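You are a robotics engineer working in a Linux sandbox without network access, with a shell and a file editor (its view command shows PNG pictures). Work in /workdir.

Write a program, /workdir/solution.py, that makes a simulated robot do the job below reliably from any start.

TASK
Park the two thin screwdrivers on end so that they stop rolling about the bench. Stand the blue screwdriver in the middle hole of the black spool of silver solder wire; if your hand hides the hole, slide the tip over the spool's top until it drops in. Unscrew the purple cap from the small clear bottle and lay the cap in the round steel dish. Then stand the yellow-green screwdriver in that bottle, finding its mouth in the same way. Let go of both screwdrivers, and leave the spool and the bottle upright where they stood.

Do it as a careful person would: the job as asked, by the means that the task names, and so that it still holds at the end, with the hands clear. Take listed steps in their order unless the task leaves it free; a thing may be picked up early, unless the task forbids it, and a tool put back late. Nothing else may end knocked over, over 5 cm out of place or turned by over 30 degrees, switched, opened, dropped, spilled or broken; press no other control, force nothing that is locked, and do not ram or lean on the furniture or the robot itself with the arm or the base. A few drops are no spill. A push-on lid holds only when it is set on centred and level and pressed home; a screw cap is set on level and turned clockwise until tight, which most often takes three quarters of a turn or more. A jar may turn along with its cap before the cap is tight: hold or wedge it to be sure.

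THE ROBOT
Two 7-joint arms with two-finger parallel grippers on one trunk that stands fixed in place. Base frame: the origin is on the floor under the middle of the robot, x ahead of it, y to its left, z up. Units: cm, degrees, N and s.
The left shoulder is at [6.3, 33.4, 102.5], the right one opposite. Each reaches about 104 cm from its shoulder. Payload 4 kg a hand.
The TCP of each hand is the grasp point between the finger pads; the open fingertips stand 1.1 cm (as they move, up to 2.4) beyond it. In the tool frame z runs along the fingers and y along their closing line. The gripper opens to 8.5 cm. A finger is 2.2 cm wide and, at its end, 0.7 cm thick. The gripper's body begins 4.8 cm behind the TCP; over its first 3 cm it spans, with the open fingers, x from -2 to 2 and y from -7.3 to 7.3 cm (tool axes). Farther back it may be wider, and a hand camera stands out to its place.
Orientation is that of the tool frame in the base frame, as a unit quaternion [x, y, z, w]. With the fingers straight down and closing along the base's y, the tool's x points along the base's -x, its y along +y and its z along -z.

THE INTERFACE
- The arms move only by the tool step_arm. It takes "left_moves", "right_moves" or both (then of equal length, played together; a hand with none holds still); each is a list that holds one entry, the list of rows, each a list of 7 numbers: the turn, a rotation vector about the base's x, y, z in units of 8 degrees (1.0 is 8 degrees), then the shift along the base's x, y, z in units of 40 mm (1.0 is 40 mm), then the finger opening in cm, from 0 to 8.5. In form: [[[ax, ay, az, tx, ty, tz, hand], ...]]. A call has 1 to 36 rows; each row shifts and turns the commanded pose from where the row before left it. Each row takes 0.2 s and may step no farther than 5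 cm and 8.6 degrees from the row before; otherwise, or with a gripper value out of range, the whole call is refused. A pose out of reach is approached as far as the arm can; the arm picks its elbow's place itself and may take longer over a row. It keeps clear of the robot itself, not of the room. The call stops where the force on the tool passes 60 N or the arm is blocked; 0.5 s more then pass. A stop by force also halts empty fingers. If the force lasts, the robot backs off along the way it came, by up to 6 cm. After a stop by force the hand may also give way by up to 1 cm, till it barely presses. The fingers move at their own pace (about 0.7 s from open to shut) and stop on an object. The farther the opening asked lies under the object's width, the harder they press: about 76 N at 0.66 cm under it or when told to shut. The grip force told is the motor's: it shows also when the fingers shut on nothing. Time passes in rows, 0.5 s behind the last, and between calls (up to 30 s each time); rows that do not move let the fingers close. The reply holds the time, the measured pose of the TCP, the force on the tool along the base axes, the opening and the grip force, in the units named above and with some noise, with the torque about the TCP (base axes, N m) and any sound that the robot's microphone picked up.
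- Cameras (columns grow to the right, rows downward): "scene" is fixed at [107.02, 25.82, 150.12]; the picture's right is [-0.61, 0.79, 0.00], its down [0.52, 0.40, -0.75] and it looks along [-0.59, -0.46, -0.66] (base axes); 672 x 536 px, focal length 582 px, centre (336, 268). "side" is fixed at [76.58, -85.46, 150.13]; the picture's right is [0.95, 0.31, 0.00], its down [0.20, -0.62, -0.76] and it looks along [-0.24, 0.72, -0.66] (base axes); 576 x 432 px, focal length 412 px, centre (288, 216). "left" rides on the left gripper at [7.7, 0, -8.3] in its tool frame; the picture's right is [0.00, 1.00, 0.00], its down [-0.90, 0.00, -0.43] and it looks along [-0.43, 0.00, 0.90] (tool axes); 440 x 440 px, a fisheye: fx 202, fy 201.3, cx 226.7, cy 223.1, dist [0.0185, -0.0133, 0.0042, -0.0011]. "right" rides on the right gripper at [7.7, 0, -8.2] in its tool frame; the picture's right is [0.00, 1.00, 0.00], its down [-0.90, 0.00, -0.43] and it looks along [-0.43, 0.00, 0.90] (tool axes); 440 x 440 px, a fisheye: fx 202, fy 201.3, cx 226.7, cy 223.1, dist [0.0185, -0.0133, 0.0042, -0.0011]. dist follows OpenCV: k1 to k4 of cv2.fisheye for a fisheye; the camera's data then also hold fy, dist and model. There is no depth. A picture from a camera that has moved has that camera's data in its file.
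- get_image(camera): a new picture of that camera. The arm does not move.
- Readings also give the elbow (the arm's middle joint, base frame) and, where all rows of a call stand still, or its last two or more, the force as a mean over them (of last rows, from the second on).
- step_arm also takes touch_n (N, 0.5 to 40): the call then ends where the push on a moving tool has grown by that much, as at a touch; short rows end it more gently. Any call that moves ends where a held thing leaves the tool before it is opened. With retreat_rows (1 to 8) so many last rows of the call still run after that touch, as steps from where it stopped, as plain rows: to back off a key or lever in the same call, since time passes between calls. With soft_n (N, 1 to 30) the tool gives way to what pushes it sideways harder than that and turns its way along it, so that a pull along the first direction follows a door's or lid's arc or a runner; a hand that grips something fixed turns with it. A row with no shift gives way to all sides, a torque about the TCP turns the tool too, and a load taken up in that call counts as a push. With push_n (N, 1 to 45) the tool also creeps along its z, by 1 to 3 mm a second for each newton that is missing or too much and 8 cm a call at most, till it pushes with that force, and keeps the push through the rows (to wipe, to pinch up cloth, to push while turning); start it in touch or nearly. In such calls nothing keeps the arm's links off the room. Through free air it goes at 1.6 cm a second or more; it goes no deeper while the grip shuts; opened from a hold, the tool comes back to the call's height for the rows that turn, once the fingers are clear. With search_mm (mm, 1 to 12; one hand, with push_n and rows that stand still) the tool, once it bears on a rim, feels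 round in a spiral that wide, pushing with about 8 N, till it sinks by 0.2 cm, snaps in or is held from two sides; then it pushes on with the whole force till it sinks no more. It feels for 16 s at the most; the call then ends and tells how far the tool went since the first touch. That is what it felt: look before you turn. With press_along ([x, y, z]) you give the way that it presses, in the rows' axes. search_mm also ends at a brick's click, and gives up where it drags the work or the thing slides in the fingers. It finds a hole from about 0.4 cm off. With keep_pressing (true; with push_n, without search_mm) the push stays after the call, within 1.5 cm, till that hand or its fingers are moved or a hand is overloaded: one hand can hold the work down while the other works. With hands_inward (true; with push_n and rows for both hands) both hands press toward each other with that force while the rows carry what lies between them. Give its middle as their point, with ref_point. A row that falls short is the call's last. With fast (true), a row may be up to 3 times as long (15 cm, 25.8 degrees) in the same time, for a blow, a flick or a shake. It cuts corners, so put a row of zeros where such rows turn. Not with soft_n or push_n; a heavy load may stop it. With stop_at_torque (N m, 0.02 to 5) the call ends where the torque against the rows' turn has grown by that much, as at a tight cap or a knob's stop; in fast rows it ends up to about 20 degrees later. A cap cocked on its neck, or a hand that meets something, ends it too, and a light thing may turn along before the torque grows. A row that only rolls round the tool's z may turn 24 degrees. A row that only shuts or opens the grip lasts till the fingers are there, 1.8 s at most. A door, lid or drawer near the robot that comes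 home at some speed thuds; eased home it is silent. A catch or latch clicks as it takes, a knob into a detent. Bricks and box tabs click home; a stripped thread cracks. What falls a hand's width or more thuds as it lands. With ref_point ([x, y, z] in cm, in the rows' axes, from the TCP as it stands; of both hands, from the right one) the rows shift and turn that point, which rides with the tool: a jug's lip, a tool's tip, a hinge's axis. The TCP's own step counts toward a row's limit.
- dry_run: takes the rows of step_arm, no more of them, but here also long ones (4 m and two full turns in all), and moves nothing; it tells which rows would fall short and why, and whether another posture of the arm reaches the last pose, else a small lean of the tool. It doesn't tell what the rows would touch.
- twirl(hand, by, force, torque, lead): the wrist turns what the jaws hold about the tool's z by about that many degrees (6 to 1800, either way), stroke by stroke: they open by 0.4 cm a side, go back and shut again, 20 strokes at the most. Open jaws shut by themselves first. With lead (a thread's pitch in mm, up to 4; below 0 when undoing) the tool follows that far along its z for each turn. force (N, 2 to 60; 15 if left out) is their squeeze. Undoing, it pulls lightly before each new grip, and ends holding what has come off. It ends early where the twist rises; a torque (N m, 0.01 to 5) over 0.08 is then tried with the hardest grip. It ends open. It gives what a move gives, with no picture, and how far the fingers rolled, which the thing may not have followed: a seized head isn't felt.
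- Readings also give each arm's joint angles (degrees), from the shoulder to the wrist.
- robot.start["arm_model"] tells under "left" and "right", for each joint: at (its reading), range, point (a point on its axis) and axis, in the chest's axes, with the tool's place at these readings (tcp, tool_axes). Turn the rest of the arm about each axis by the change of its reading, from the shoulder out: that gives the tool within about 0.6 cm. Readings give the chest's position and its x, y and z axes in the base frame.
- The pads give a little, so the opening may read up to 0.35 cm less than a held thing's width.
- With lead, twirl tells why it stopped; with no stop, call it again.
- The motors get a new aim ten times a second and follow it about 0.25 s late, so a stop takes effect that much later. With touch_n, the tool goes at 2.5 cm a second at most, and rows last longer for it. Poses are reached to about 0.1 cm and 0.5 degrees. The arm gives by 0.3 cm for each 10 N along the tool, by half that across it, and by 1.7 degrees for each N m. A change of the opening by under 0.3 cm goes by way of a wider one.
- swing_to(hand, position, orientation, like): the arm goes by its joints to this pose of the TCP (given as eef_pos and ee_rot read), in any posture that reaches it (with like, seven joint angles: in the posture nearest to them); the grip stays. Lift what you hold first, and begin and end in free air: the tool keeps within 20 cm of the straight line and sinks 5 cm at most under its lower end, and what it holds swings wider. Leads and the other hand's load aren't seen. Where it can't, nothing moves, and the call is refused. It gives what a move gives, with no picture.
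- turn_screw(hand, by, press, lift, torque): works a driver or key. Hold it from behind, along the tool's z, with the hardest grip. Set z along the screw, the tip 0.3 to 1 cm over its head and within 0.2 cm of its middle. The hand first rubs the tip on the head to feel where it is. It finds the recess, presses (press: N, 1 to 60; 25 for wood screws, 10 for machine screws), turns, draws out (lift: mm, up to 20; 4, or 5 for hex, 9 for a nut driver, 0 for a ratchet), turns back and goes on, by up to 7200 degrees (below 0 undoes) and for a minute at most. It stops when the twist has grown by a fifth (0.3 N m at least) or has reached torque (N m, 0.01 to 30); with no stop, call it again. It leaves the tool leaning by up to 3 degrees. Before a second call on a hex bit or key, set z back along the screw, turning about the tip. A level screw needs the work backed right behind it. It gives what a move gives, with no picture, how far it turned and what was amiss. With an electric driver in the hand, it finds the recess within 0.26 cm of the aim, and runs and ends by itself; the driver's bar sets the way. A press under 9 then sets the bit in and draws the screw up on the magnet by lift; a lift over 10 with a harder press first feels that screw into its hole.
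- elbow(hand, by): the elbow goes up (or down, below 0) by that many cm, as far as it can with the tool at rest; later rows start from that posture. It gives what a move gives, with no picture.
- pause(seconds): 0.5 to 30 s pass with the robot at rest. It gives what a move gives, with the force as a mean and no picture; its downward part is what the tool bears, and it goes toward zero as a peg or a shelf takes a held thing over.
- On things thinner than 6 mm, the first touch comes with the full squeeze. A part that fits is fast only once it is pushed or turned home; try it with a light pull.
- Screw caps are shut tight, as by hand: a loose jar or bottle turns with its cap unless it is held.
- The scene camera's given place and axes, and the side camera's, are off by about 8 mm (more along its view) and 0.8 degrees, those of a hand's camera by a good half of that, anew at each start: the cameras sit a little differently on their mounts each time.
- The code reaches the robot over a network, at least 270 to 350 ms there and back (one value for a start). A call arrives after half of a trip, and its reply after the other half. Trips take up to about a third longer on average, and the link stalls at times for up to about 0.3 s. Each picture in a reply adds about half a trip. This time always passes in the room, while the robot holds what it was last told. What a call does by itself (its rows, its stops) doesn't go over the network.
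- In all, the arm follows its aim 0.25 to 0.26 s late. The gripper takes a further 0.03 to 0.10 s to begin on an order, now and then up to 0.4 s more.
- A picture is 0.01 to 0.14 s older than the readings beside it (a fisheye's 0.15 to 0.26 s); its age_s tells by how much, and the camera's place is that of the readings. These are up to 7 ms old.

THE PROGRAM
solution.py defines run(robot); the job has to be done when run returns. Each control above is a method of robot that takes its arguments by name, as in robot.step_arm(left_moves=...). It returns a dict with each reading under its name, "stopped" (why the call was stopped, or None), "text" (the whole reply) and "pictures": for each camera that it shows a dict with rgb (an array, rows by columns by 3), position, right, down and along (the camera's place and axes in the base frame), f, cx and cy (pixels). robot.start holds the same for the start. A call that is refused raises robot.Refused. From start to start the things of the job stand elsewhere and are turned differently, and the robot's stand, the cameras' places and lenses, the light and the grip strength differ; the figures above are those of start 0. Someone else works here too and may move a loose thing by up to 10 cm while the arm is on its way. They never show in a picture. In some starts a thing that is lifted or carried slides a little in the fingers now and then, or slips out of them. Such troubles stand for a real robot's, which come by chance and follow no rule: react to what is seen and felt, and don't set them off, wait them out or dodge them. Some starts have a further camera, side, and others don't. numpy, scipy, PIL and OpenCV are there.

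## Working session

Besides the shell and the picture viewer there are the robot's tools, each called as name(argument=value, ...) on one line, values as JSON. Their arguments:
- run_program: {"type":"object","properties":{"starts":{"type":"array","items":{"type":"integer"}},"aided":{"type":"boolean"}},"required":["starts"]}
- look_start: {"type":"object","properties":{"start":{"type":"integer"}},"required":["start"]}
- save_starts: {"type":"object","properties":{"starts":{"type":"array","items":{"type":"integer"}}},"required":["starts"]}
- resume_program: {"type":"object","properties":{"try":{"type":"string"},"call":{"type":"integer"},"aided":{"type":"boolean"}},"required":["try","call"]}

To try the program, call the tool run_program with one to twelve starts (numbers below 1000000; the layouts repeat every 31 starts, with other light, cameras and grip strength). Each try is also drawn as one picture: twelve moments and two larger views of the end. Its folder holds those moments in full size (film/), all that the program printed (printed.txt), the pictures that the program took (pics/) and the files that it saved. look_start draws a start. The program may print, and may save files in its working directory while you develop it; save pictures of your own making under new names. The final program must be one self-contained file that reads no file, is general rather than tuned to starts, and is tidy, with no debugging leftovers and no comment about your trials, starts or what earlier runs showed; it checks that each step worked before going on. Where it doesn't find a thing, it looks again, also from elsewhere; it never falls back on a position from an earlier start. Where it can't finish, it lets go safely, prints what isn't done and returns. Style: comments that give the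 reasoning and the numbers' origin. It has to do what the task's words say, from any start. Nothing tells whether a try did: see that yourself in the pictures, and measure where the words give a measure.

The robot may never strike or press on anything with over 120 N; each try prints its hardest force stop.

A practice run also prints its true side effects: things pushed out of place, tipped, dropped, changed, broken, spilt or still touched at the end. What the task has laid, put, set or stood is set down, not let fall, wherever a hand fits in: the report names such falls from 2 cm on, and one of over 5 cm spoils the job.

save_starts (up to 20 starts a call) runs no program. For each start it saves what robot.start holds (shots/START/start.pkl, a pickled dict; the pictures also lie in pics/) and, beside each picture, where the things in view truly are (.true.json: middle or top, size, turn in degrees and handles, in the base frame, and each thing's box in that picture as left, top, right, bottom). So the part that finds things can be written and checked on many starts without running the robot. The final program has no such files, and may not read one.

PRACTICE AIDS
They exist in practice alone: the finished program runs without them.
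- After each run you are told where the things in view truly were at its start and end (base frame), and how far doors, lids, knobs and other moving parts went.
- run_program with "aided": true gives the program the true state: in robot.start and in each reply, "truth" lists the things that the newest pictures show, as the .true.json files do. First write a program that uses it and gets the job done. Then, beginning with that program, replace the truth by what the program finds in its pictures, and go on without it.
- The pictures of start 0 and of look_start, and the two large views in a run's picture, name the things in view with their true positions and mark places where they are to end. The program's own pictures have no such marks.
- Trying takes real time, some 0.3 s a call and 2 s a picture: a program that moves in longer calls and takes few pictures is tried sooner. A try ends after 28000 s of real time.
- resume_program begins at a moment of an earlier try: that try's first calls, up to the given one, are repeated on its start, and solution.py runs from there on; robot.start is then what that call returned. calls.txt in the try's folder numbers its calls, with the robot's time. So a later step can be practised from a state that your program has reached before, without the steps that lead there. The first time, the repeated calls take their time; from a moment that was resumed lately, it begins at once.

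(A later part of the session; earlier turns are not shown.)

```bash
cd /workdir && cat src/50_plan.py src/60_body.py
```

```text
# ---------------------------------------------------------------------------------------- planning
# Each planner lists many candidate poses, drops those out of reach or too near to something, and
# ranks the rest. Scores are in arbitrary points; room to spare counts up to a comfortable amount.

PICK_GAP = 3.2       # leaves a good centimetre on either side of a handle
PICK_RISE = 5.0      # the hand takes its last look from this far over the grasp
TIP_LIFT = 0.08      # the fingertips' height over the bench as they close
HOVER = 2.5          # the tip's height over the hole while it is lined up; allows for a slide in the fingers
RETREAT = 7.0        # a let-go screwdriver's butt leans out by up to 5 cm
LET_GO_GAP = 5.0
ARM_GAP = 1.5        # room between the arms on top of that to things: the balls cover them only roughly
GOOD_PLAN = 7.0      # of the 11.5 points that a grasp and its standing pose can get together
CHANCE = np.random.default_rng(0)


def ranked(scores):
    """The indices of the possible candidates, best first."""
    return np.argsort(-scores)[:np.isfinite(scores).sum()]


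def merit(slack, clearance):
    """Points for room to spare; minus infinity where there is too little."""
    points = 1.0 * np.minimum(slack, 2.0) + 1.5 * np.minimum(clearance, 2.5)
    return np.where((slack > 0) & (clearance > 0.5), points, -np.inf)


def rate(arm, room, stations, other=None, fingers_on_bench=False):
    """The merit of candidates that each have to pass several stations, given as (poses, gap)."""
    slack = np.min([arm.slack(poses) for poses, _ in stations], 0)
    clearance = np.zeros_like(slack)
    live = np.flatnonzero(slack > 0)
    if len(live):
        bodies = [arm.balls(poses.pick(live), gap) for poses, gap in stations]
        gaps = [room.clearance(body, fingers_on_bench) for body in bodies]
        if other is not None:
            gaps += [ball_gap(body, other) - ARM_GAP for body in bodies]
        clearance[live] = np.min(gaps, 0)
    return merit(slack, clearance) - room.whim * CHANCE.random(len(slack))


Grasp = namedtuple("Grasp", "score hand pose rod")  # rod: the screwdriver in tool axes


def grasps(hand, arm, room, driver, rod, grip_at, leans, skews=(0,)):
    """Ways to pinch a lying screwdriver, best first.

    The hand leans along the screwdriver, so that both fingertips come down to the bench. It may roll
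    a little, too: up to 8 degrees the higher pad still reaches below the handle's middle.
    A skewed grasp turns the screwdriver into line as the fingers close.
    """
    lean, spin, roll, skew = combinations(leans, (0, 180), (0, -4, 4, -8, 8), skews)
    azimuth = heading(rod.axis) + skew
    r = leaning(azimuth, lean, spin, roll)
    along = rot_z(azimuth)[..., 0]
    # The pads meet the handle on a short line across their lowest corner; find the middle of that line.
    slant, tipped = np.radians(np.maximum(np.abs(lean), 0.01)), np.radians(np.abs(roll))
    depth = (driver.radius - TIP_LIFT - (driver.radius + FINGER_THICKNESS) * np.sin(tipped)) / np.cos(tipped)
    behind = depth * np.tan(slant)
    ahead = np.minimum(depth / np.tan(slant), 2 * FINGER_HALF_WIDTH / np.cos(slant) - behind)
    toward = np.where(lean >= 0, 1.0, -1.0)
    middle = at_height(rod.butt + grip_at * rod.axis, room.bench + driver.radius)
    below = -(rot_z(azimuth) @ rot_x(roll))[..., 2]
    corner = middle - along * (toward * (ahead - behind) / 2)[:, None] + below * depth[:, None]
    corner_in_tool = np.stack([-FINGER_HALF_WIDTH * toward * np.where(spin == 0, 1, -1), 0 * lean,
                               0 * lean + fingertip_reach(2 * driver.radius)], -1)
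    poses = pose_with(r, corner_in_tool, corner)
    stations = [(arm.drawn_in(poses.shifted(rise * UP)), PICK_GAP) for rise in (PICK_RISE / 2, PICK_RISE)]
    score = rate(arm, room, [(poses, PICK_GAP), (poses.shifted(1.5 * UP), PICK_GAP)] + stations, None, True)
    score -= ((lean - 12) / 35) ** 2 + 0.35 * np.abs(roll) + 0.15 * np.abs(skew)
    found = []
    for k in ranked(score):
        pose = poses.pick(k)
        held = Rod((middle - grip_at * along[k] - pose.p) @ pose.r, along[k] @ pose.r)
        found.append(Grasp(score[k], hand, pose, held))
    return found


Stance = namedtuple("Stance", "score azimuth tilt")


def standing_pose(driver, held, foot, stance, height):
    """The pose that aims a held screwdriver down its holder's hole, with the tip `height` over the bench.

    The fingers point toward the stance's azimuth; its tilt raises or lowers the wrist.
    """
    down = unit(held.axis)
    forward = unit(UP - down * down[2])
    r = rot_z(stance.azimuth) @ rot_y(stance.tilt) @ np.array([forward, np.cross(forward, down), -down])
    waist = HOLDER_HEIGHT[driver.holder] - 0.5
    return pose_with(r, held.butt + driver.length * down, meet_height(foot + waist * UP, r @ down, foot[2] + height))


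def standing_poses(driver, held, foot, stance):
    """The hand's stations: over the hole, down in it, and drawn back after letting go."""
    hover, down = (standing_pose(driver, held, foot, stance, height)
                   for height in (HOLDER_HEIGHT[driver.holder] + HOVER, HOLDER_FLOOR[driver.holder]))
    return hover, down, down.backed(RETREAT)


def plan_standing(arm, room, driver, held, foot, start):
    """Stances for lowering a held screwdriver into its holder, best first.

    Both holders have room for a screwdriver that is 8 degrees off upright.
    """
    azimuth, tilt = combinations(np.arange(-180, 180, 10), (0, -4, 4, -8, 8))
    hover, down, away = standing_poses(driver, held, foot, Stance(0, azimuth, tilt))
    score = rate(arm, room.without(driver.holder), [(hover, 1.0), (down, LET_GO_GAP), (away, LET_GO_GAP)])
    score -= np.abs(arm.joints(hover) - arm.joints(start))[:, 4:].sum(-1) / 250 + 0.3 * np.abs(tilt)
    return [Stance(score[k], azimuth[k], tilt[k]) for k in ranked(score)]


def plan_direct(arms, room, driver, rod, foot):
    """The best grasp with which the screwdriver can be stood in its holder, or None.

    The fingers have to point toward the tip or straight down: when the screwdriver is upright the
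    hand then lies level or above it, clear of the bench.
    """
    best = None
    for hand, arm in arms.items():
        for grasp in grasps(hand, arm, room, driver, rod, driver.grip_at, range(0, 51, 10))[:8]:
            stances = plan_standing(arm, room, driver, grasp.rod, foot, grasp.pose)
            if stances and (best is None or grasp.score + stances[0].score > best.score):
                best = grasp._replace(score=grasp.score + stances[0].score)
    return best


def plan_relay(arms, room, driver, rod, foot, is_free):
    """A grasp and a pose to lay the screwdriver down at, such that it can be stood from there."""
    options = []
    for hand, arm in arms.items():
        found = [grasp for grip_at in (2.2, 4.5, driver.colour_span[1] - 1.7)
                 for grasp in grasps(hand, arm, room, driver, rod, grip_at, range(-50, 51, 10), (0, -15, 15, -30, 30))]
        options += sorted(found, key=lambda grasp: -grasp.score)[:3]
    x, y, turn = combinations(np.arange(-24, 25, 4), np.arange(-32, 33, 4), np.arange(-180, 180, 20))
    middle = rod.butt + rod.axis * driver.length / 2
    middles = middle + np.stack([x, y, 0 * x], -1)
    for grasp in sorted(options, key=lambda grasp: -grasp.score):
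        arm = arms[grasp.hand]
        poses = pose_with(rot_z(turn) @ grasp.pose.r, grasp.rod.butt + grasp.rod.axis * driver.length / 2, middles)
        line = poses.points(grasp.rod.butt + np.linspace(0, driver.length, 5)[:, None] * grasp.rod.axis)
        axes = poses.r @ grasp.rod.axis
        space = room.distance(line).min(-1)
        # A quick test that some hand has an easy grasp there saves most of the full plans.
        easy = np.max([other.slack(Pose(line[:, 1] + 2 * UP, leaning(np.degrees(np.arctan2(axes[:, 1], axes[:, 0])), 20, 180)))
                       for other in arms.values()], 0)
        live = np.flatnonzero(is_free(line).all(-1) & (space > 3) & (easy > 1) & (arm.slack(poses) > 0))
        if not len(live):
            continue
        spots = poses.pick(live)
        score = rate(arm, room, [(spots, PICK_GAP), (spots.shifted(PICK_RISE * UP), PICK_GAP)], None, True)
        score += (0.4 * np.minimum(space, 9) - 0.08 * np.hypot(x, y) - np.abs(turn) / 120)[live]
        for k in ranked(score)[:12]:
            then = plan_direct(arms, room, driver, Rod(line[live[k], 0], axes[live[k]]), foot)
            if then is not None and then.score > GOOD_PLAN:
                return grasp, spots.pick(k)
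    return None


HOLD_GAP, CAP_GAP = 7.5, 5.4   # openings with which the fingers go round the bottle and the cap
HOLD_BACK = 7.0                # the holding hand comes in and leaves along its fingers by this much
CAP_LET_GO = 4.6
CAP_RISE = 4.0
OVER_DISH = DISH_HEIGHT + 2.2
CAP_LEANS = [(0, 0), *itertools.product((10, 20, 30, 40, 50), (0, 180))]  # lean and spin of a hand on the cap
Uncapping = namedtuple("Uncapping", "score holder hold turner lean spin first stroke")


def bottle_grip(foot, azimuth, lean, height):
    """The holding hand's pose: the pads' front half on the bottle's body."""
    return pose_with(leaning(azimuth, lean), [0, 0, 0.9], foot + np.multiply.outer(height, UP))


def cap_in_tool(lean):
    """The middle of the gripped cap in tool axes; the pads' lowest corner ends 0.25 cm over its edge."""
    lean = np.radians(lean)
    inset = (CAP_HEIGHT / 2 - 0.25 - FINGER_HALF_WIDTH * np.sin(lean)) / np.cos(lean)
    # A leaning pad meets the cap on the upright line through its lowest corner, shifted toward the middle.
    aside = 0.55 * np.sin(lean)
    return aside * np.cos(lean), fingertip_reach(2 * CAP_RADIUS) - inset - aside * np.sin(lean)


def cap_grip(middle, azimuth, lean, spin):
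    x, z = cap_in_tool(lean)
    return pose_with(leaning(azimuth, lean, spin), [x if spin else -x, 0, z], middle)


def plan_dish(arm, room, grip, cap, dish, other=None):
    """Where in the dish, and turned how, to lay a cap held with the pose `grip`: (score, pose), best first.

    `cap` is the cap's middle in tool axes. The poses are for the cap resting at the bench's height.
    """
    turn, x, y = combinations(np.arange(-180, 180, 15), (0, -1.5, 1.5), (0, -1.5, 1.5))
    spots = at_height(dish, room.bench + CAP_HEIGHT / 2) + np.stack([x, y, 0 * x], -1)
    poses = pose_with(rot_z(turn) @ grip.r, cap, spots)
    stations = [(poses.shifted(rise * UP), CAP_LET_GO) for rise in (0.2, OVER_DISH)]
    score = rate(arm, room, stations, other, True) - 0.5 * np.hypot(x, y)
    score -= np.abs(arm.joints(poses) - arm.joints(grip))[:, 4:].sum(-1) / 250
    return [(score[k], poses.pick(k)) for k in ranked(score)]


def plan_cap_pick(arms, room, foot, dish):
    """The best grasp of a loose cap with which it can be laid in the dish, or None."""
    best = None
    middle = foot + CAP_HEIGHT / 2 * UP
    for (hand, arm), (lean, spin) in itertools.product(arms.items(), CAP_LEANS):
        grips = cap_grip(middle, np.arange(-180.0, 180.0, 15.0), lean, spin)
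        stations = [(grips, CAP_GAP), (arm.drawn_in(grips.shifted(PICK_RISE * UP)), CAP_GAP)]
        scores = rate(arm, room, stations, None, True) - (lean / 25) ** 2 - np.abs(arm.joints(grips)[:, 6]) / 250
        for k in ranked(scores)[:1]:
            grip = grips.pick(k)
            for score, _ in plan_dish(arm, room, grip, (middle - grip.p) @ grip.r, dish)[:1]:
                if best is None or scores[k] + score > best.score:
                    best = Grasp(scores[k] + score, hand, grip, None)
    return best


def longest_stroke(points, joints, most):
    """The best run of neighbouring candidates that a wrist passes without a jump: (score, first, steps)."""
    best = (-np.inf, 0, 0)
    smooth = np.abs(np.roll(joints, -1, 0) - joints).max(-1) < 40
    worst = points
    for steps in range(1, most + 1):
        worst = np.where(np.roll(smooth, 1 - steps), np.minimum(worst, np.roll(points, -steps)), -np.inf)
        if steps >= 3:
            best = max(best, (worst.max() + 2.0 * np.log(steps), int(worst.argmax()), steps))
    return best


def plan_uncapping(arms, room, foot, dish):
    """Ways to unscrew the cap, best first. `room` is without the bottle.

    One hand holds the body from the side, nearly level so that its camera stays clear of the other.
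    That one grips the cap from above. Where it can't reach straight down it leans, and its wrist then
    goes round the bottle's axis in each stroke.
    """
    plans = []
    azimuths = np.arange(-180.0, 180.0, 10.0)
    cap = foot + (CAP_TOP - CAP_HEIGHT / 2) * UP
    for holder in HANDS:
        arm, turner = arms[holder], arms[OTHER[holder]]
        azimuth, lean, height = combinations(azimuths, (70, 78, 86), (5.5, 6.6))
        holds = bottle_grip(foot, azimuth, lean, height)
        hold_score = rate(arm, room, [(holds.backed(back), HOLD_GAP) for back in (0, HOLD_BACK / 2, HOLD_BACK)])
        live = np.flatnonzero(hold_score > hold_score.max() - 2.5)
        for cap_lean, spin in CAP_LEANS:
            grips = cap_grip(cap, azimuths, cap_lean, spin)
            alone = rate(turner, room, [(grips, CAP_GAP), (grips.shifted(2.5 * UP), CAP_GAP)])
            if not len(live) or not np.isfinite(alone).any():
                continue
            grip = grips.pick(alone.argmax())
            to_dish = plan_dish(turner, room, grip, (cap - grip.p) @ grip.r, dish)
            body, joints = turner.balls(grips, CAP_GAP), turner.joints(grips)
            for k in live if to_dish else []:
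                apart = ball_gap(body, arm.balls(holds.pick(k), 2 * BOTTLE_RADIUS))
                score, first, steps = longest_stroke(alone + merit(2.0, apart - 0.5), joints, 12)
                score += hold_score[k] + 0.3 * to_dish[0][0] - (cap_lean / 25) ** 2
                if np.isfinite(score):
                    plans.append(Uncapping(score, holder, (azimuth[k], lean[k], height[k]), OTHER[holder],
                                           cap_lean, spin, azimuths[first], 10.0 * steps))
    return sorted(plans, key=lambda plan: -plan.score)


def plan_look(arm, room, start, targets, others, across=None):
    """Poses from which an open hand's camera sees all `targets` from near by, best first.

    `others` lists the other arm's balls, as it stands and as it is going to stand.
    `across` is a level line to look along, if it matters.
    From 35 degrees up, the known height of a thing tells its distance to 0.2 cm.
    """
    bearing, rise, distance = combinations(np.arange(0, 360, 20), (25, 35, 45, 55), (22, 28, 35, 45))
    sight = (rot_z(bearing) @ rot_y(rise))[..., 0]
    eyes = np.mean(targets, 0) - sight * distance[:, None]
    rays = np.concatenate([target + (eyes - target)[:, None] * np.linspace(0.25, 1, 10)[:, None] for target in targets], 1)
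    open_view = np.minimum(room.distance(rays).min(-1), ball_gap((rays, np.zeros(rays.shape[1])), others[0]))
    view_score = np.minimum(open_view, 2.0) - 0.15 * distance - 0.08 * np.abs(rise - 42)
    if across is not None:
        view_score += 8 * np.minimum(np.abs(sight @ across), 0.6)
    axes = leaning(*combinations(np.arange(0, 360, 20), (10, 35, 55, 75), np.arange(0, 360, 90)))
    # The fingers fill the picture's lower third, so aim for 14 degrees over its middle.
    centred = sight @ (axes @ (CAMERA_AXES_IN_TOOL @ [0, -0.24, 0.97])).T
    i, j = np.nonzero((centred > np.cos(np.radians(18))) & (open_view > 0.5)[:, None])
    poses = pose_with(axes[j], CAMERA_IN_TOOL, eyes[i])
    score = view_score[i] + 20 * centred[i, j] - np.abs(arm.joints(poses) - arm.joints(start)).sum(-1) / 200
    live = ranked(np.where(arm.slack(poses) > 0, score, -np.inf))[:600]
    poses = poses.pick(live)
    # Nothing is gained by looking from a tight spot: keep 4 cm more from the things and the other arm.
    centres, radii = pooled(others)
    score = score[live] + rate(arm, room, [(poses, OPEN)], (centres, radii + 4.0))
    score += merit(2.0, room.clearance(arm.balls(poses, OPEN)) - 4.0)
    return [poses.pick(k) for k in ranked(score)]


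def straight(start, goal, count):
    share = np.linspace(0, 1, count + 1)[:, None]
    return Pose(start.p + share * (goal.p - start.p), turned(share * turn_between(start.r, goal.r)) @ start.r)


def crossings(arm, start, goal):
    """Ways between two poses: straight, and with the wrist's joints turning evenly.

    The latter never meets a joint's end, where the shortest turn may.
    """
    q0, q1 = arm.joints(start), arm.joints(goal)
    count = int(max(3, norm(goal.p - start.p) / 2.0, np.abs(q1 - q0).max() / 5))
    line = straight(start, goal, count)
    share = np.linspace(0, 1, count + 1)[:, None]
    wrist = arm.wrist(start) + share * (arm.wrist(goal) - arm.wrist(start))
    r = arm.tool_axes(wrist, (q0 + share * (q1 - q0))[:, 4:])
    return line, Pose(line.p, r), Pose(wrist + arm.hand * r[..., 2], r)


def keeps_clear(clearance, wanted):
    """Whether a path has the wanted clearance; near its ends it may be as tight as they are."""
    index = np.arange(len(clearance))
    ramps = [np.maximum(end + 0.25 * steps - 0.8, min(end, 0.6) - 0.2)
             for end, steps in ((clearance[0], index), (clearance[-1], index[::-1]))]
    return clearance[-1] > 0.3 and (clearance >= np.minimum(np.minimum(*ramps), wanted)).all()


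def plan_paths(arm, angles, room, start, goal, then, gap, load, others, bench):
    """Clear paths (up, across, down) from one pose to another, cheapest first.

    The poses in `then` are to follow, and must be clear of the other arm as well.
    With a load, low paths that stay over the bench are preferred: it is the least far to fall.
    """
    paths = []
    onward = paced(joined([goal, goal, *then]), 3.0, 15.0)
    for rise in (0, 3, 6, 10, 14, 19, 25, 32):
        cruise = min(start.p[2], goal.p[2]) + rise
        lifted, lowering = (arm.drawn_in(end.shifted(max(cruise - end.p[2], 0) * UP)) for end in (start, goal))
        for across in crossings(arm, lifted, lowering):
            path = paced(joined([start, arm.drawn_in(across), goal]), 2.0, 5.0)
            slack, steps = arm.slack(path), np.abs(np.diff(arm.joints(path), axis=0))
            if slack.min() < min(slack[0], slack[-1], 0) - 0.3 or steps.max() > 40:
                continue
            whole, count = joined([path, onward]), len(slack)
            body = arm.balls(whole, gap, load, arm.elbows(angles, whole))
            apart = ball_gap(body, others)
            if apart[count:].min() > 0.5 and keeps_clear(apart[:count], 4.5) and keeps_clear(room.clearance(body)[:count], 2.5):
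                cost = norm(np.diff(path.p, axis=0)).sum() + 0.1 * steps.sum()
                if load is not None:
                    cost += path.p[:, 2].max() + 5 * (~bench.holds(path.points(load[:, :3]).mean(-2), 3.0)).sum()
                paths.append((cost, path))
        if len(paths) >= 4:
            break
    return [path for _, path in sorted(paths, key=lambda entry: entry[0])]


# -------------------------------------------------------------------------------- moving the robot

class Body:
    """The robot's controls, with poses in place of rows."""

    def __init__(self, robot):
        self.robot = robot
        self.state = robot.start
        chest = np.array(robot.start["chest position"], float)
        self.arms = {hand: Arm(robot.start["arm_model"][hand], chest) for hand in HANDS}
        self.opening = {hand: OPEN for hand in HANDS}
        self.load = {hand: None for hand in HANDS}  # what a hand carries, as balls in tool axes
        self.fixed_cameras = [name for name in robot.start["pictures"] if name not in HANDS]
        self.camera_errors = {}

    def pose(self, hand):
        return Pose(np.array(self.state[hand + "_eef_pos"], float),
                    Rotation.from_quat(self.state[hand + "_ee_rot"]).as_matrix())

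    def gap(self, hand):
        return float(np.clip(self.state[hand + "_finger_gap"], 0, OPEN))

    def balls(self, hand, pose=None):
        """The arm's balls as it stands, or with its hand at a pose close by."""
        return self.arms[hand].balls(self.pose(hand) if pose is None else pose, self.gap(hand), None,
                                     np.array(self.state[hand + "_elbow"], float))

    def balls_with_load(self, hand):
        load = self.load[hand]
        carried = [] if load is None else [(self.pose(hand).points(load[:, :3]), load[:, 3])]
        return pooled([self.balls(hand), *carried])

    def view(self, camera):
        picture = self.robot.get_image(camera=camera)["pictures"][camera]
        return View(camera, picture, self.camera_errors, self.gap(camera) if camera in HANDS else OPEN,
                    pooled([self.balls(hand) for hand in HANDS if hand != camera]))

    def rows(self, hand, path):
        """A row counts turns in units of 8 degrees and shifts in units of 4 cm."""
        return np.column_stack([turn_between(path.r[:-1], path.r[1:]) / 8, np.diff(path.p, axis=0) / 4,
                                np.full(len(path.p) - 1, self.opening[hand])]).tolist()

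    def note(self, state):
        """Take in new readings. Even the thinnest handle keeps the fingers 0.45 cm apart."""
        self.state = state
        for hand in HANDS:
            if self.load[hand] is not None and self.gap(hand) < 0.25:
                self.load[hand] = None
                raise Setback(f"the {hand} hand has lost what it held")

    def play(self, hand, rows, **options):
        """Run rows; returns why they were stopped, or None."""
        for first in range(0, len(rows), 36):
            try:
                self.note(self.robot.step_arm(**{hand + "_moves": [rows[first:first + 36]]}, **options))
            except self.robot.Refused as refusal:
                raise Setback(f"a move was refused: {refusal}") from None
            if self.state["stopped"] or any(hand in key and "out of reach" in key for key in self.state):
                break
        return self.state["stopped"]

    def is_at(self, hand, goal, tolerance=0.7):
        now = self.pose(hand)
        return norm(goal.p - now.p) < tolerance and norm(turn_between(now.r, goal.r)) < 5 * tolerance

    def follow(self, hand, path, step=3.0, turn=7.5, touch=None):
        """Move along a path or straight to a pose, by `step` cm and `turn` degrees a row at most.

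        With `touch` (N) the move ends where something is met, and tells whether it was.
        """
        path = paced(joined([self.pose(hand), path]), step, turn)
        stopped = self.play(hand, self.rows(hand, path), **({} if touch is None else {"touch_n": touch}))
        if stopped and touch is not None:
            return True
        if stopped or not self.is_at(hand, path.pick(-1)):
            raise Setback(f"the {hand} hand did not get to its pose: {stopped or 'out of reach'}")
        return False

    def shift(self, hand, by, step=1.0, touch=None):
        return self.follow(hand, self.arms[hand].drawn_in(self.pose(hand).shifted(by)), step, touch=touch)

    def creep(self, hand, goal):
        """Move slowly among the things, ready to stop at a push well over the 0.6 N of noise."""
        start = self.pose(hand)
        if self.follow(hand, goal, 0.5, touch=4.0):
            self.follow(hand, start, 0.7)
            raise Setback(f"the {hand} hand met something on its way")

    def grip(self, hand, opening):
        """Set the opening and wait for the fingers; returns the gap they end at."""
        self.opening[hand] = float(np.clip(opening, 0, OPEN))
        if opening > self.gap(hand):
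            self.load[hand] = None
        self.play(hand, [[0.0] * 6 + [self.opening[hand]]])
        return self.gap(hand)

    def wait(self, seconds):
        self.note(self.robot.pause(seconds=seconds))

    def force(self, hand):
        """The force on the tool as a mean over a second, good to 0.3 N."""
        self.wait(1.0)
        return np.array(self.state[hand + "_mean force"], float)

    def can_follow(self, hand, path, then):
        """Ask the controller, with the path thinned out to the rows that a call may have."""
        thinned = path.pick(np.unique(np.linspace(0, len(path.p) - 1, 36 - len(then)).round().astype(int)))
        try:
            return "short" not in self.robot.dry_run(**{hand + "_moves": [self.rows(hand, joined([thinned, *then]))]})["text"]
        except self.robot.Refused:
            return False

    def travel(self, hand, goal, room, bench=None, then=()):
        """Go by a clear path to a pose from which the poses in `then` can follow. Tells whether it went."""
        paths = plan_paths(self.arms[hand], np.array(self.state[hand + "_joint angles"], float), room,
                           self.pose(hand), goal, then, max(self.gap(hand), self.opening[hand]),
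                           self.load[hand], self.balls_with_load(OTHER[hand]), bench)
        for path in paths:
            if self.can_follow(hand, path, then):
                self.follow(hand, path, *((3.5, 8.0) if self.load[hand] is None else (2.0, 6.0)))
                return True
        return False

    def swing(self, hand, goal):
        """Go to a pose in free air by the joints, ending with the elbow up. Tells whether it went."""
        try:
            self.note(self.robot.swing_to(hand=hand, position=goal.p.tolist(),
                                          orientation=Rotation.from_matrix(goal.r).as_quat().tolist(),
                                          like=self.arms[hand].joints(goal).tolist()))
        except self.robot.Refused:
            return False
        return self.is_at(hand, goal, 1.5)

    def park_pose(self, hand):
        """High in front of the shoulder, with the camera on this half of the bench and no joint near an end."""
        arm = self.arms[hand]
        return Pose(arm.shoulder + [53, -3 * arm.side, 4], leaning(-10 * arm.side, 30))

    def aside_pose(self, hand):
        """Drawn back and swung outward, to leave the whole bench to the other arm."""
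        arm = self.arms[hand]
        return Pose(arm.shoulder + [40, 26 * arm.side, 12], leaning(10 * arm.side, 30))

    def survey_poses(self, hand, z):
        """Poses at height z that show the bench to the camera from three very different sides."""
        arm = self.arms[hand]
        return [arm.drawn_in(Pose(at_height(arm.shoulder + [x, y * arm.side, 0], z),
                                  leaning(azimuth * arm.side, lean, spin * arm.side)))
                for x, y, azimuth, lean, spin in ((58, -20, -55, 40, 0), (56, -8, 0, 0, -150), (58, 0, 50, 45, 0))]
```

```bash
cd /workdir && cat src/70_job.py
```

```text
# ----------------------------------------------------------------------- keeping track of the bench

TALL = CAP_TOP + 2.0  # a hand that stays this high over the bench passes over everything on it


class Scene:
    """Where the things are and what state they are in, and the moves that it takes to see that."""

    def __init__(self, body):
        self.body = body
        self.bench = None
        self.things = {}
        self.standing = set()  # the screwdrivers last seen standing in their holders
        self.capped = True
        self.busy = set()      # hands that must stay where they are
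        self.whim = 0.0

    def room(self, *without):
        return Room(self.bench.z, self.things, self.whim).without(*without)

    def get_ready(self):
        """Bring the arms into a known posture, calibrate the cameras and chart the bench."""
        body = self.body
        # The hand that is farther out goes first, which makes room for the other; each gets two tries.
        for hand in sorted(HANDS, key=lambda hand: -body.arms[hand].side * body.pose(hand).p[1]) * 2:
            if not body.is_at(hand, body.park_pose(hand), 1.5):
                body.swing(hand, body.park_pose(hand))
        views = [body.view(camera) for camera in (*HANDS, *body.fixed_cameras)]
        z = rough_height(views)
        above_all = Room(z + CAP_TOP, {})
        for hand in HANDS:
            for pose in body.survey_poses(hand, z + 22):
                if body.travel(hand, pose, above_all):
                    views.append(body.view(hand))
            body.travel(hand, body.park_pose(hand), above_all)
        z, disagreement = calibrate(views, body.camera_errors, z)
        if disagreement > 0.15:
            raise Setback("the cameras do not agree on the bench")
        self.bench = Bench([view.read_colours(z) for view in views], z)

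    def look(self, *hands):
        return [self.body.view(camera).read_colours(self.bench.z) for camera in (*hands, *self.body.fixed_cameras)]

    def find(self, name, views, near=None):
        """Look for a thing in each state that it can be in: (score, place, whether standing or capped)."""
        if name == "bottle":
            finds = [(*find_round(kind, views, self.bench, near), kind == "capped bottle")
                     for kind in ("capped bottle", "open bottle")]
            return max(finds, key=lambda find: find[0])
        if not isinstance(name, Driver):
            return (*find_round(name, views, self.bench, near), False)
        if name.holder in self.things and not (name.holder == "bottle" and self.capped):
            # In one view a standing screwdriver passes for a lying one, so standing is tested first.
            score, rod = find_standing(name, views, self.things[name.holder])
            if score > FOUND:
                return score, rod, True
        return (*find_lying(name, views, self.bench, near), False)

    def record(self, name, place, state):
        self.things[name] = place
        if name == "bottle":
            self.capped = state
        elif state:
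            self.standing.add(name)
        else:
            self.standing.discard(name)

    def recognise(self, name, views, sure=FOUND):
        """Find a thing near its last place or else anywhere, and record it. Tells whether it was found."""
        for near in ([middle_of(name, self.things[name])] if name in self.things else []) + [None]:
            score, place, state = self.find(name, views, near)
            if score > sure:
                self.record(name, place, state)
                return True
        return False

    def locate(self, name, views):
        """Find a thing in these views, or failing that from close by, or from all round the bench."""
        if self.recognise(name, views, CLEARLY):
            return
        last = self.things.get(name)
        guess = self.find(name, views)[1]
        for place in (last, guess):
            if place is not None and self.recognise(name, self.close_look(middle_of(name, place))):
                return
        for hand in HANDS:
            for pose in self.body.survey_poses(hand, self.bench.z + 22) + [self.body.aside_pose(hand)]:
                if self.go(hand, pose) and self.recognise(name, self.look(hand), CLEARLY):
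                    return
        self.standing.discard(name)
        raise Setback(f"the {label(name)} is nowhere to be seen")

    def close_look(self, target):
        for hand in sorted(HANDS, key=lambda hand: norm(self.body.arms[hand].shoulder - target)):
            if self.watch(hand, [target]):
                break
        return self.look(*HANDS)

    def watch(self, hand, targets, coming=(), across=None):
        """Bring a free hand's camera to bear on points, clear of the poses that the other hand has `coming`."""
        body, other = self.body, OTHER[hand]
        body.opening[hand] = OPEN
        others = [body.balls(other, pose) for pose in (None, *coming)]
        poses = plan_look(body.arms[hand], self.room(), body.pose(hand), targets, others, across)
        return any(body.travel(hand, pose, self.room()) for pose in poses[:24:3])

    def refresh(self, views, target):
        """Measure the `target` anew and check that nothing was moved, which would spoil the present plan."""
        for name, old in list(self.things.items()):
            score, place, state = self.find(name, views, middle_of(name, old))
            if name == target and score < FOUND:
                raise Setback(f"the {label(name)} is not where it was")
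            if score > (FOUND if name == target else CLEARLY):
                shift = norm(middle_of(name, place) - middle_of(name, old))
                if shift > 1.5 or (name == target and isinstance(name, Driver) and angle_between(place.axis, old.axis) > 12):
                    self.record(name, place, state)
                    raise Setback(f"the {label(name)} has moved")
                if name == target:
                    self.things[name] = place

    def go(self, hand, goal, then=()):
        """Travel to a pose; if need be, after the other arm has made way or by way of the park pose."""
        body, other = self.body, OTHER[hand]
        detours = [(other, body.park_pose(other)), (other, body.aside_pose(other)), (hand, body.park_pose(hand))]
        if body.is_at(other, body.aside_pose(other)) or other in self.busy:
            detours = detours[2:]
        if body.load[hand] is not None:
            detours.pop()  # the park pose lies beyond the bench's edge
        if body.travel(hand, goal, self.room(), self.bench, then):
            return True
        return any(not body.is_at(mover, pose) and body.travel(mover, pose, self.room())
                   and body.travel(hand, goal, self.room(), self.bench, then) for mover, pose in detours)

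    def approach(self, hand, goal, then, target):
        """Go to a pose close to a thing, with a look before dipping among the things and one on arrival."""
        arm = self.body.arms[hand]
        above = arm.drawn_in(goal.shifted(max(self.bench.z + TALL + 3.0 - goal.p[2], 0) * UP))
        if above.p[2] > goal.p[2] + 2 and self.go(hand, above, [goal, *then]):
            self.refresh(self.look(*HANDS), None)
        if not self.go(hand, goal, then):
            return False
        self.refresh(self.look(*HANDS), target)
        return True

    def park(self):
        """Lift both hands clear, the higher one first."""
        body = self.body
        for last_try, hand in itertools.product((False, True), sorted(HANDS, key=lambda hand: -body.pose(hand).p[2])):
            home = body.park_pose(hand)
            if body.is_at(hand, home) or body.travel(hand, home, self.room(), self.bench) or not last_try:
                continue
            body.shift(hand, max(self.bench.z + TALL + 8 - body.pose(hand).p[2], 1) * UP, touch=6.0)
            if not body.swing(hand, home):
                raise Setback(f"the {hand} hand finds no way back")
        for hand in HANDS:
            if body.opening[hand] < OPEN:
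                body.grip(hand, OPEN)

    def survey(self, names):
        """With the hands clear, find these things afresh."""
        self.park()
        views = self.look(*HANDS)
        for name in names:
            if name == "cap" and self.capped:
                self.things.pop("cap", None)
            else:
                self.locate(name, views)


def label(name):
    return name.name if isinstance(name, Driver) else name


def middle_of(name, place):
    """The point to look at for a thing."""
    if isinstance(name, Driver):
        return place.butt + np.mean(name.colour_span) * place.axis
    return place + {"spool": SPOOL_HEIGHT, "bottle": COLLAR_HEIGHT, "dish": DISH_HEIGHT, "cap": CAP_HEIGHT}[name] * UP


# ----------------------------------------------------------------------------------------- the job

THREAD_LEAD = 0.45  # how far the cap rises in one turn


class Job:
    """The steps of the job. Each leaves both hands empty, whether it works or raises a Setback."""

    def __init__(self, robot):
        self.body = Body(robot)
        self.scene = Scene(self.body)

    # ---- screwdrivers

    def stand(self, driver):
        """Stand a lying screwdriver in its holder, or first lay it where a hand can do that."""
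        scene, arms = self.scene, self.body.arms
        room, rod, foot = scene.room(driver), scene.things[driver], scene.things[driver.holder]
        grasp, spot = plan_direct(arms, room, driver, rod, foot), None
        if grasp is None or grasp.score < GOOD_PLAN:
            is_free = scene.bench.bare_spots(scene.look(*HANDS), driver, rod)
            grasp, spot = plan_relay(arms, room, driver, rod, foot, is_free) or (grasp, None)
        if grasp is None:
            raise Setback(f"no hand can get at the {driver.name}")
        picked_at = self.pick(driver, grasp)
        try:
            self.body.shift(grasp.hand, 3.0 * UP, 0.7)
            if spot is None:
                self.insert(driver, grasp.hand, grasp.rod)
        finally:
            if self.body.load[grasp.hand] is not None:
                laid_at = self.lay_down(grasp.hand, [picked_at] if spot is None else [spot, picked_at], PICK_GAP)
                scene.things[driver] = rod_in_room(laid_at, grasp.rod)

    def pick(self, driver, grasp):
        """Pinch a lying screwdriver; returns the pose that it was taken at."""
        body, scene, hand = self.body, self.scene, grasp.hand
        planned = scene.things[driver]
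        body.opening[hand] = PICK_GAP
        if not scene.approach(hand, body.arms[hand].drawn_in(grasp.pose.shifted(PICK_RISE * UP)), [grasp.pose], driver):
            raise Setback(f"there is no way to the {driver.name}")
        seen = scene.things[driver]
        pose = grasp.pose.swung(rot_z(heading(seen.axis) - heading(planned.axis)), planned.butt)
        pose = pose.shifted(seen.butt - planned.butt)
        body.follow(hand, pose.shifted(2.5 * UP), 1.0)
        body.creep(hand, pose.shifted(0.6 * UP))
        # The handle is too thin to trust the heights: feel for the bench, then ease off it.
        body.follow(hand, pose.shifted(-0.6 * UP), 0.07, touch=2.5)
        height = body.pose(hand).p[2] - pose.p[2] + 0.17
        if height < 0.45:
            pose = pose.shifted(height * UP)
            body.follow(hand, pose, 0.1)
            body.grip(hand, 2 * driver.radius + 0.6)
            if abs(body.grip(hand, 0) - 2 * driver.radius) < 0.35:
                body.load[hand] = rod_balls(driver, grasp.rod)
                del scene.things[driver]
                return pose
            body.grip(hand, PICK_GAP)
        body.shift(hand, PICK_RISE * UP)
        raise Setback(f"the fingers missed the {driver.name}")

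    def lay_down(self, hand, spots, opening):
        """Set the load down at the first of these poses that can be reached, or else right below the hand."""
        body = self.body
        for spot in spots:
            if self.scene.go(hand, body.arms[hand].drawn_in(spot.shifted(3.0 * UP)), [spot]):
                break
        else:
            spot = Pose(at_height(body.pose(hand).p, self.scene.bench.z + 1.5), body.pose(hand).r)
        if not body.follow(hand, spot.shifted(0.6 * UP), 0.3, touch=2.5):
            body.follow(hand, spot.shifted(-0.6 * UP), 0.08, touch=2.5)
        body.shift(hand, 0.12 * UP)
        laid_at = body.pose(hand)
        body.grip(hand, body.gap(hand) + 0.5)
        body.grip(hand, opening)
        body.shift(hand, PICK_RISE * UP)
        return laid_at

    def insert(self, driver, hand, held):
        """Carry a held screwdriver to its holder, lower it until it stands, and let go."""
        body, scene = self.body, self.scene
        stance = None
        for _ in range(8):
            if stance is None:
                stance = self.take_stance(driver, hand, held)
            # The worker's own fingers hide the tip, so the other hand's camera does the measuring.
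            views = scene.look(OTHER[hand], hand)
            before, assumed = scene.things[driver.holder], held
            if not scene.recognise(driver.holder, views):
                raise Setback(f"the {driver.holder} is not where it was")
            foot = scene.things[driver.holder]
            score, held = find_held(driver, [view for view in views if view.name != hand], body.pose(hand), held)
            if score < 0.7 * FOUND:  # the fingers tell that it is there; this only asks if it shows
                raise Setback(f"the {driver.name} can't be made out in the hand")
            body.load[hand] = rod_balls(driver, held)
            if norm(foot - before) > 1.5 or angle_between(held.axis, assumed.axis) > 3.5:
                stance = None
                continue
            hover, down, _ = standing_poses(driver, held, foot, stance)
            body.follow(hand, body.arms[hand].drawn_in(hover), 0.5, 2.0)
            if self.lower(driver, hand, hover, down):
                self.let_go(driver, hand, held)
                return
            body.follow(hand, joined([body.pose(hand).shifted((hover.p[2] - body.pose(hand).p[2]) * UP), hover]), 0.7)
        raise Setback(f"the {driver.name} does not go into the {driver.holder}")

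    def take_stance(self, driver, hand, held):
        """Hold the screwdriver over its hole, with the other hand's camera watching from the side."""
        body, scene = self.body, self.scene
        foot = scene.things[driver.holder]
        for stance in plan_standing(body.arms[hand], scene.room(), driver, held, foot, body.pose(hand))[:12]:
            hover, down, away = standing_poses(driver, held, foot, stance)
            if scene.go(hand, hover, [down, away]):
                hole = middle_of(driver.holder, foot)
                scene.watch(OTHER[hand], [hole, hole + (HOVER + 5.5) * UP], [down, away], hover.r[:, 1])
                return stance
        raise Setback(f"the {driver.name} can't be turned upright as it is held")

    def lower(self, driver, hand, hover, down):
        """Lower the tip into the hole until it meets the floor. Tells whether it got there."""
        body = self.body

        def short():
            return body.pose(hand).p[2] - down.p[2]

        way = unit(down.p - hover.p)
        touched = body.follow(hand, down.shifted(-1.0 * way), 0.25, touch=2.0)
        if touched and abs(short() - (hover.p[2] - HOVER - down.p[2])) < 0.9:
            # The tip stands on the holder's top: slide it about until it drops in.
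            offset = self.slide_in(hand, HOLDER_BORE[driver.holder])
            if offset is None:
                return False
            down = down.shifted(offset)
            touched = body.follow(hand, down.shifted(-1.0 * way), 0.25, touch=2.0)
        if not touched:
            touched = body.follow(hand, down.shifted(0.9 * way), 0.07, touch=2.0)
        return touched and short() < 1.2

    def slide_in(self, hand, bore):
        """Slide the tip over a holder's top in widening rings; returns where it sinks in, from where it began."""
        body = self.body
        start = body.pose(hand).shifted(0.15 * UP)  # eased off, so that the light holder isn't dragged along
        for offset in np.vstack([0.7 * bore * CIRCLE[::4], 1.6 * bore * CIRCLE[::2]]):
            body.follow(hand, start.shifted(offset), 0.3)
            if not body.follow(hand, start.shifted(offset - 0.7 * UP), 0.1, touch=1.5):
                return offset
            body.follow(hand, start.shifted(offset), 0.3)
        return None

    def let_go(self, driver, hand, held):
        """Release a screwdriver that stands in its holder, and draw back."""
        body, scene = self.body, self.scene
        body.shift(hand, 0.1 * UP)
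        body.grip(hand, 2 * driver.radius + 0.45)
        rod = rod_in_room(body.pose(hand), held)
        scene.record(driver, rod, True)
        if driver.holder == "spool":
            # In the short hole it leans by 20 degrees. Left to fall, it can lever its tip up the wall,
            # so ease it over between the loose fingers, to the side away from the bottle.
            side = unit(body.pose(hand).r[:, 1] * [1, 1, 0])
            side *= np.copysign(1, side @ (scene.things["spool"] - scene.things["bottle"]))
            body.shift(hand, 0.8 * side, 0.15)
            for opening in (2.0, 2.5, 3.0):
                body.grip(hand, opening)
            body.shift(hand, 1.4 * side, 0.15)
            for opening in (3.6, 4.2):
                body.grip(hand, opening)
        else:
            body.shift(hand, 0.6 * UP, 0.3)  # the fingers end just over the bottle's mouth
            body.grip(hand, 2.5)
        body.grip(hand, LET_GO_GAP)
        body.shift(hand, -RETREAT * body.pose(hand).r[:, 2], 0.7)
        scene.recognise(driver, scene.look(*HANDS))

    # ---- the cap

    def uncap(self):
        """Hold the bottle, unscrew its cap and lay that in the dish."""
        body, scene = self.body, self.scene
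        plan = self.reach_for_bottle()
        holder, turner = plan.holder, plan.turner
        hold = bottle_grip(scene.things["bottle"], *plan.hold)
        body.follow(holder, hold.backed(HOLD_BACK - 1), 1.0)
        body.creep(holder, hold)
        scene.busy.add(holder)
        try:
            body.grip(holder, 2 * BOTTLE_RADIUS + 0.6)
            if abs(body.grip(holder, 2 * BOTTLE_RADIUS - 1.3) - 2 * BOTTLE_RADIUS) > 0.5:
                raise Setback("the fingers missed the bottle")
            cap = self.unscrew(plan)
        finally:
            scene.busy.clear()
            body.grip(holder, 2 * BOTTLE_RADIUS + 0.6)
            body.grip(holder, HOLD_GAP)
            body.follow(holder, hold.backed(HOLD_BACK), 1.0)
        self.lay_in_dish(turner, cap)

    def reach_for_bottle(self):
        """Bring one hand up to the bottle, by a plan that the other hand can follow as well."""
        body, scene = self.body, self.scene
        foot = scene.things["bottle"]
        tried = set()
        for plan in plan_uncapping(body.arms, scene.room("bottle"), foot, scene.things["dish"]):
            if len(tried) < 8 and (plan.holder, plan.hold) not in tried:
                tried.add((plan.holder, plan.hold))
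                hold = bottle_grip(foot, *plan.hold)
                body.opening[plan.holder] = HOLD_GAP
                if scene.approach(plan.holder, hold.backed(HOLD_BACK), [hold], "bottle"):
                    return plan
        raise Setback("the two hands can't get at the bottle together")

    def unscrew(self, plan):
        """Turn the cap anticlockwise, stroke by stroke, until it lifts off; returns its middle in tool axes."""
        body, scene, hand = self.body, self.scene, plan.turner
        turns = np.arange(0.0, plan.stroke + 1, 5)

        def grips(middle):
            return cap_grip(middle, plan.first + turns, plan.lean, plan.spin)

        def cap_middle():
            return scene.things["bottle"] + (CAP_TOP - CAP_HEIGHT / 2) * UP

        body.opening[hand] = CAP_GAP
        stroke = grips(cap_middle())
        above = body.arms[hand].drawn_in(stroke.pick(0).shifted(CAP_RISE * UP))
        if not scene.approach(hand, above, [stroke.pick(k) for k in range(0, len(turns), 2)], "bottle"):
            raise Setback("there is no way to the cap")
        middle = cap_middle()
        body.follow(hand, grips(middle).pick(0).shifted(2.4 * UP), 1.0)
        body.creep(hand, grips(middle).pick(0))
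        try:
            for _ in range(int(900 / plan.stroke)):  # such caps take less than two turns
                body.grip(hand, 2 * CAP_RADIUS - 1.1)
                if abs(body.gap(hand) - 2 * CAP_RADIUS) > 0.5:
                    raise Setback("the fingers missed the cap")
                start = body.pose(hand)
                body.follow(hand, joined([start.swung(rot_z(turn), middle).shifted(THREAD_LEAD * turn / 360 * UP)
                                          for turn in turns]), 1.0, 6.0)
                if self.lifts_off(hand):
                    cap = (middle - start.p) @ start.r
                    body.grip(hand, 0)
                    body.load[hand] = np.array([[*cap, CAP_RADIUS + 0.1]])
                    scene.capped = False
                    return cap
                middle = middle + THREAD_LEAD * plan.stroke / 360 * UP
                body.grip(hand, CAP_LET_GO)
                body.follow(hand, grips(middle).pick(slice(None, None, -1)))
            raise Setback("the cap does not come off")
        finally:
            if body.load[hand] is None:
                body.grip(hand, CAP_GAP)
            body.shift(hand, 3.0 * UP, 0.5)

    def lifts_off(self, hand):
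        """Pull lightly on the cap. While the thread holds, the first 0.3 cm already takes about 7 N."""
        body = self.body
        start = body.pose(hand)
        for rise in (0.3, 0.6, 0.9, 1.2):
            body.follow(hand, start.shifted(rise * UP), 0.15)
            if body.force(hand)[2] < -3.0:
                body.follow(hand, start, 0.3)
                return False
        return True

    def fetch_cap(self):
        """Pick up a cap that lies outside the dish, and lay it in."""
        body, scene = self.body, self.scene
        planned = scene.things["cap"]
        grasp = plan_cap_pick(body.arms, scene.room("cap"), planned, scene.things["dish"])
        if grasp is None:
            raise Setback("no hand can get at the cap")
        hand = grasp.hand
        body.opening[hand] = CAP_GAP
        if not scene.approach(hand, body.arms[hand].drawn_in(grasp.pose.shifted(PICK_RISE * UP)), [grasp.pose], "cap"):
            raise Setback("there is no way to the cap")
        pose = grasp.pose.shifted(scene.things["cap"] - planned)
        body.follow(hand, body.arms[hand].drawn_in(pose.shifted(3.8 * UP)), 1.0)
        body.creep(hand, pose)
        if body.grip(hand, 0) < CAP_HEIGHT - 0.5:
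            body.grip(hand, CAP_GAP)
            body.shift(hand, PICK_RISE * UP)
            raise Setback("the fingers missed the cap")
        cap = (scene.things.pop("cap") + CAP_HEIGHT / 2 * UP - pose.p) @ pose.r
        body.load[hand] = np.array([[*cap, CAP_RADIUS + 0.1]])
        body.shift(hand, 3.0 * UP, 0.7)
        self.lay_in_dish(hand, cap)

    def lay_in_dish(self, hand, cap):
        """Set a held cap down on the dish's floor; `cap` is its middle in tool axes."""
        body, scene = self.body, self.scene
        other = OTHER[hand]
        body.travel(other, body.park_pose(other), scene.room())
        for _ in range(4):
            dish = scene.things["dish"]
            spots = [spot for _, spot in plan_dish(body.arms[hand], scene.room(), body.pose(hand), cap, dish)[:40:4]]
            spot = next((spot for spot in spots if scene.go(hand, spot.shifted(OVER_DISH * UP), [spot])), None)
            if not scene.recognise("dish", scene.look(*HANDS)):
                scene.watch(other, [middle_of("dish", dish)])
            elif spot is not None and norm(scene.things["dish"] - dish) < 1.0:
                spot = spot.shifted(scene.things["dish"] - dish)
                if not body.follow(hand, spot.shifted(1.2 * UP), 0.4, touch=2.5):
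                    body.follow(hand, spot.shifted(-0.8 * UP), 0.08, touch=2.5)
                body.shift(hand, 0.1 * UP)
                scene.things["cap"] = at_height(body.pose(hand).point(cap), scene.bench.z)
                body.grip(hand, CAP_LET_GO)
                body.shift(hand, OVER_DISH * UP)
                return
        raise Setback("there is no way into the dish")

    # ---- the whole

    def cap_in_dish(self):
        things = self.scene.things
        return "cap" in things and "dish" in things and norm(things["cap"] - things["dish"]) < DISH_FLOOR_RADIUS

    def open_steps(self):
        """What is still to do as things were last seen, in the task's order: (in words, how)."""
        scene = self.scene
        steps = [(BLUE in scene.standing, "stand the blue screwdriver in the spool", lambda: self.stand(BLUE)),
                 (not scene.capped, "unscrew the cap", self.uncap),
                 (self.cap_in_dish(), "lay the cap in the dish", self.fetch_cap),
                 (GREEN in scene.standing, "stand the yellow-green screwdriver in the bottle", lambda: self.stand(GREEN))]
        return [(words, action) for done, words, action in steps if not done]

    def empty_hands(self):
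        for hand in HANDS:
            if self.body.load[hand] is not None:
                self.lay_down(hand, [], self.body.gap(hand) + 1.5)

    def work(self):
        """Survey the bench and do the first open step, until none is left. The survey is each step's check."""
        scene = self.scene
        tries = Counter()
        while max(tries.values(), default=0) < 8:
            left = len(self.open_steps())
            scene.whim = 1.5 * min(max(tries[left] - 1, 0), 3)
            tries[left] += 1
            try:
                if scene.bench is None:
                    scene.get_ready()
                self.empty_hands()
                scene.survey(("spool", "bottle", "dish", "cap", BLUE, GREEN))
                if not self.open_steps():
                    return
                words, action = self.open_steps()[0]
                print(f"Next: {words}.")
                action()
            except Setback as setback:
                print(f"Setback: {setback}.")


def run(robot):
    job = Job(robot)
    job.work()
    if job.scene.bench is not None:
        try:
            job.empty_hands()
            job.scene.park()
        except Setback as setback:
            print(f"The hands may not be clear: {setback}.")
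    undone = [words for words, _ in job.open_steps()]
    print("Not done: " + "; ".join(undone) + "." if undone else "Done: both screwdrivers stand and the cap lies in the dish.")
```

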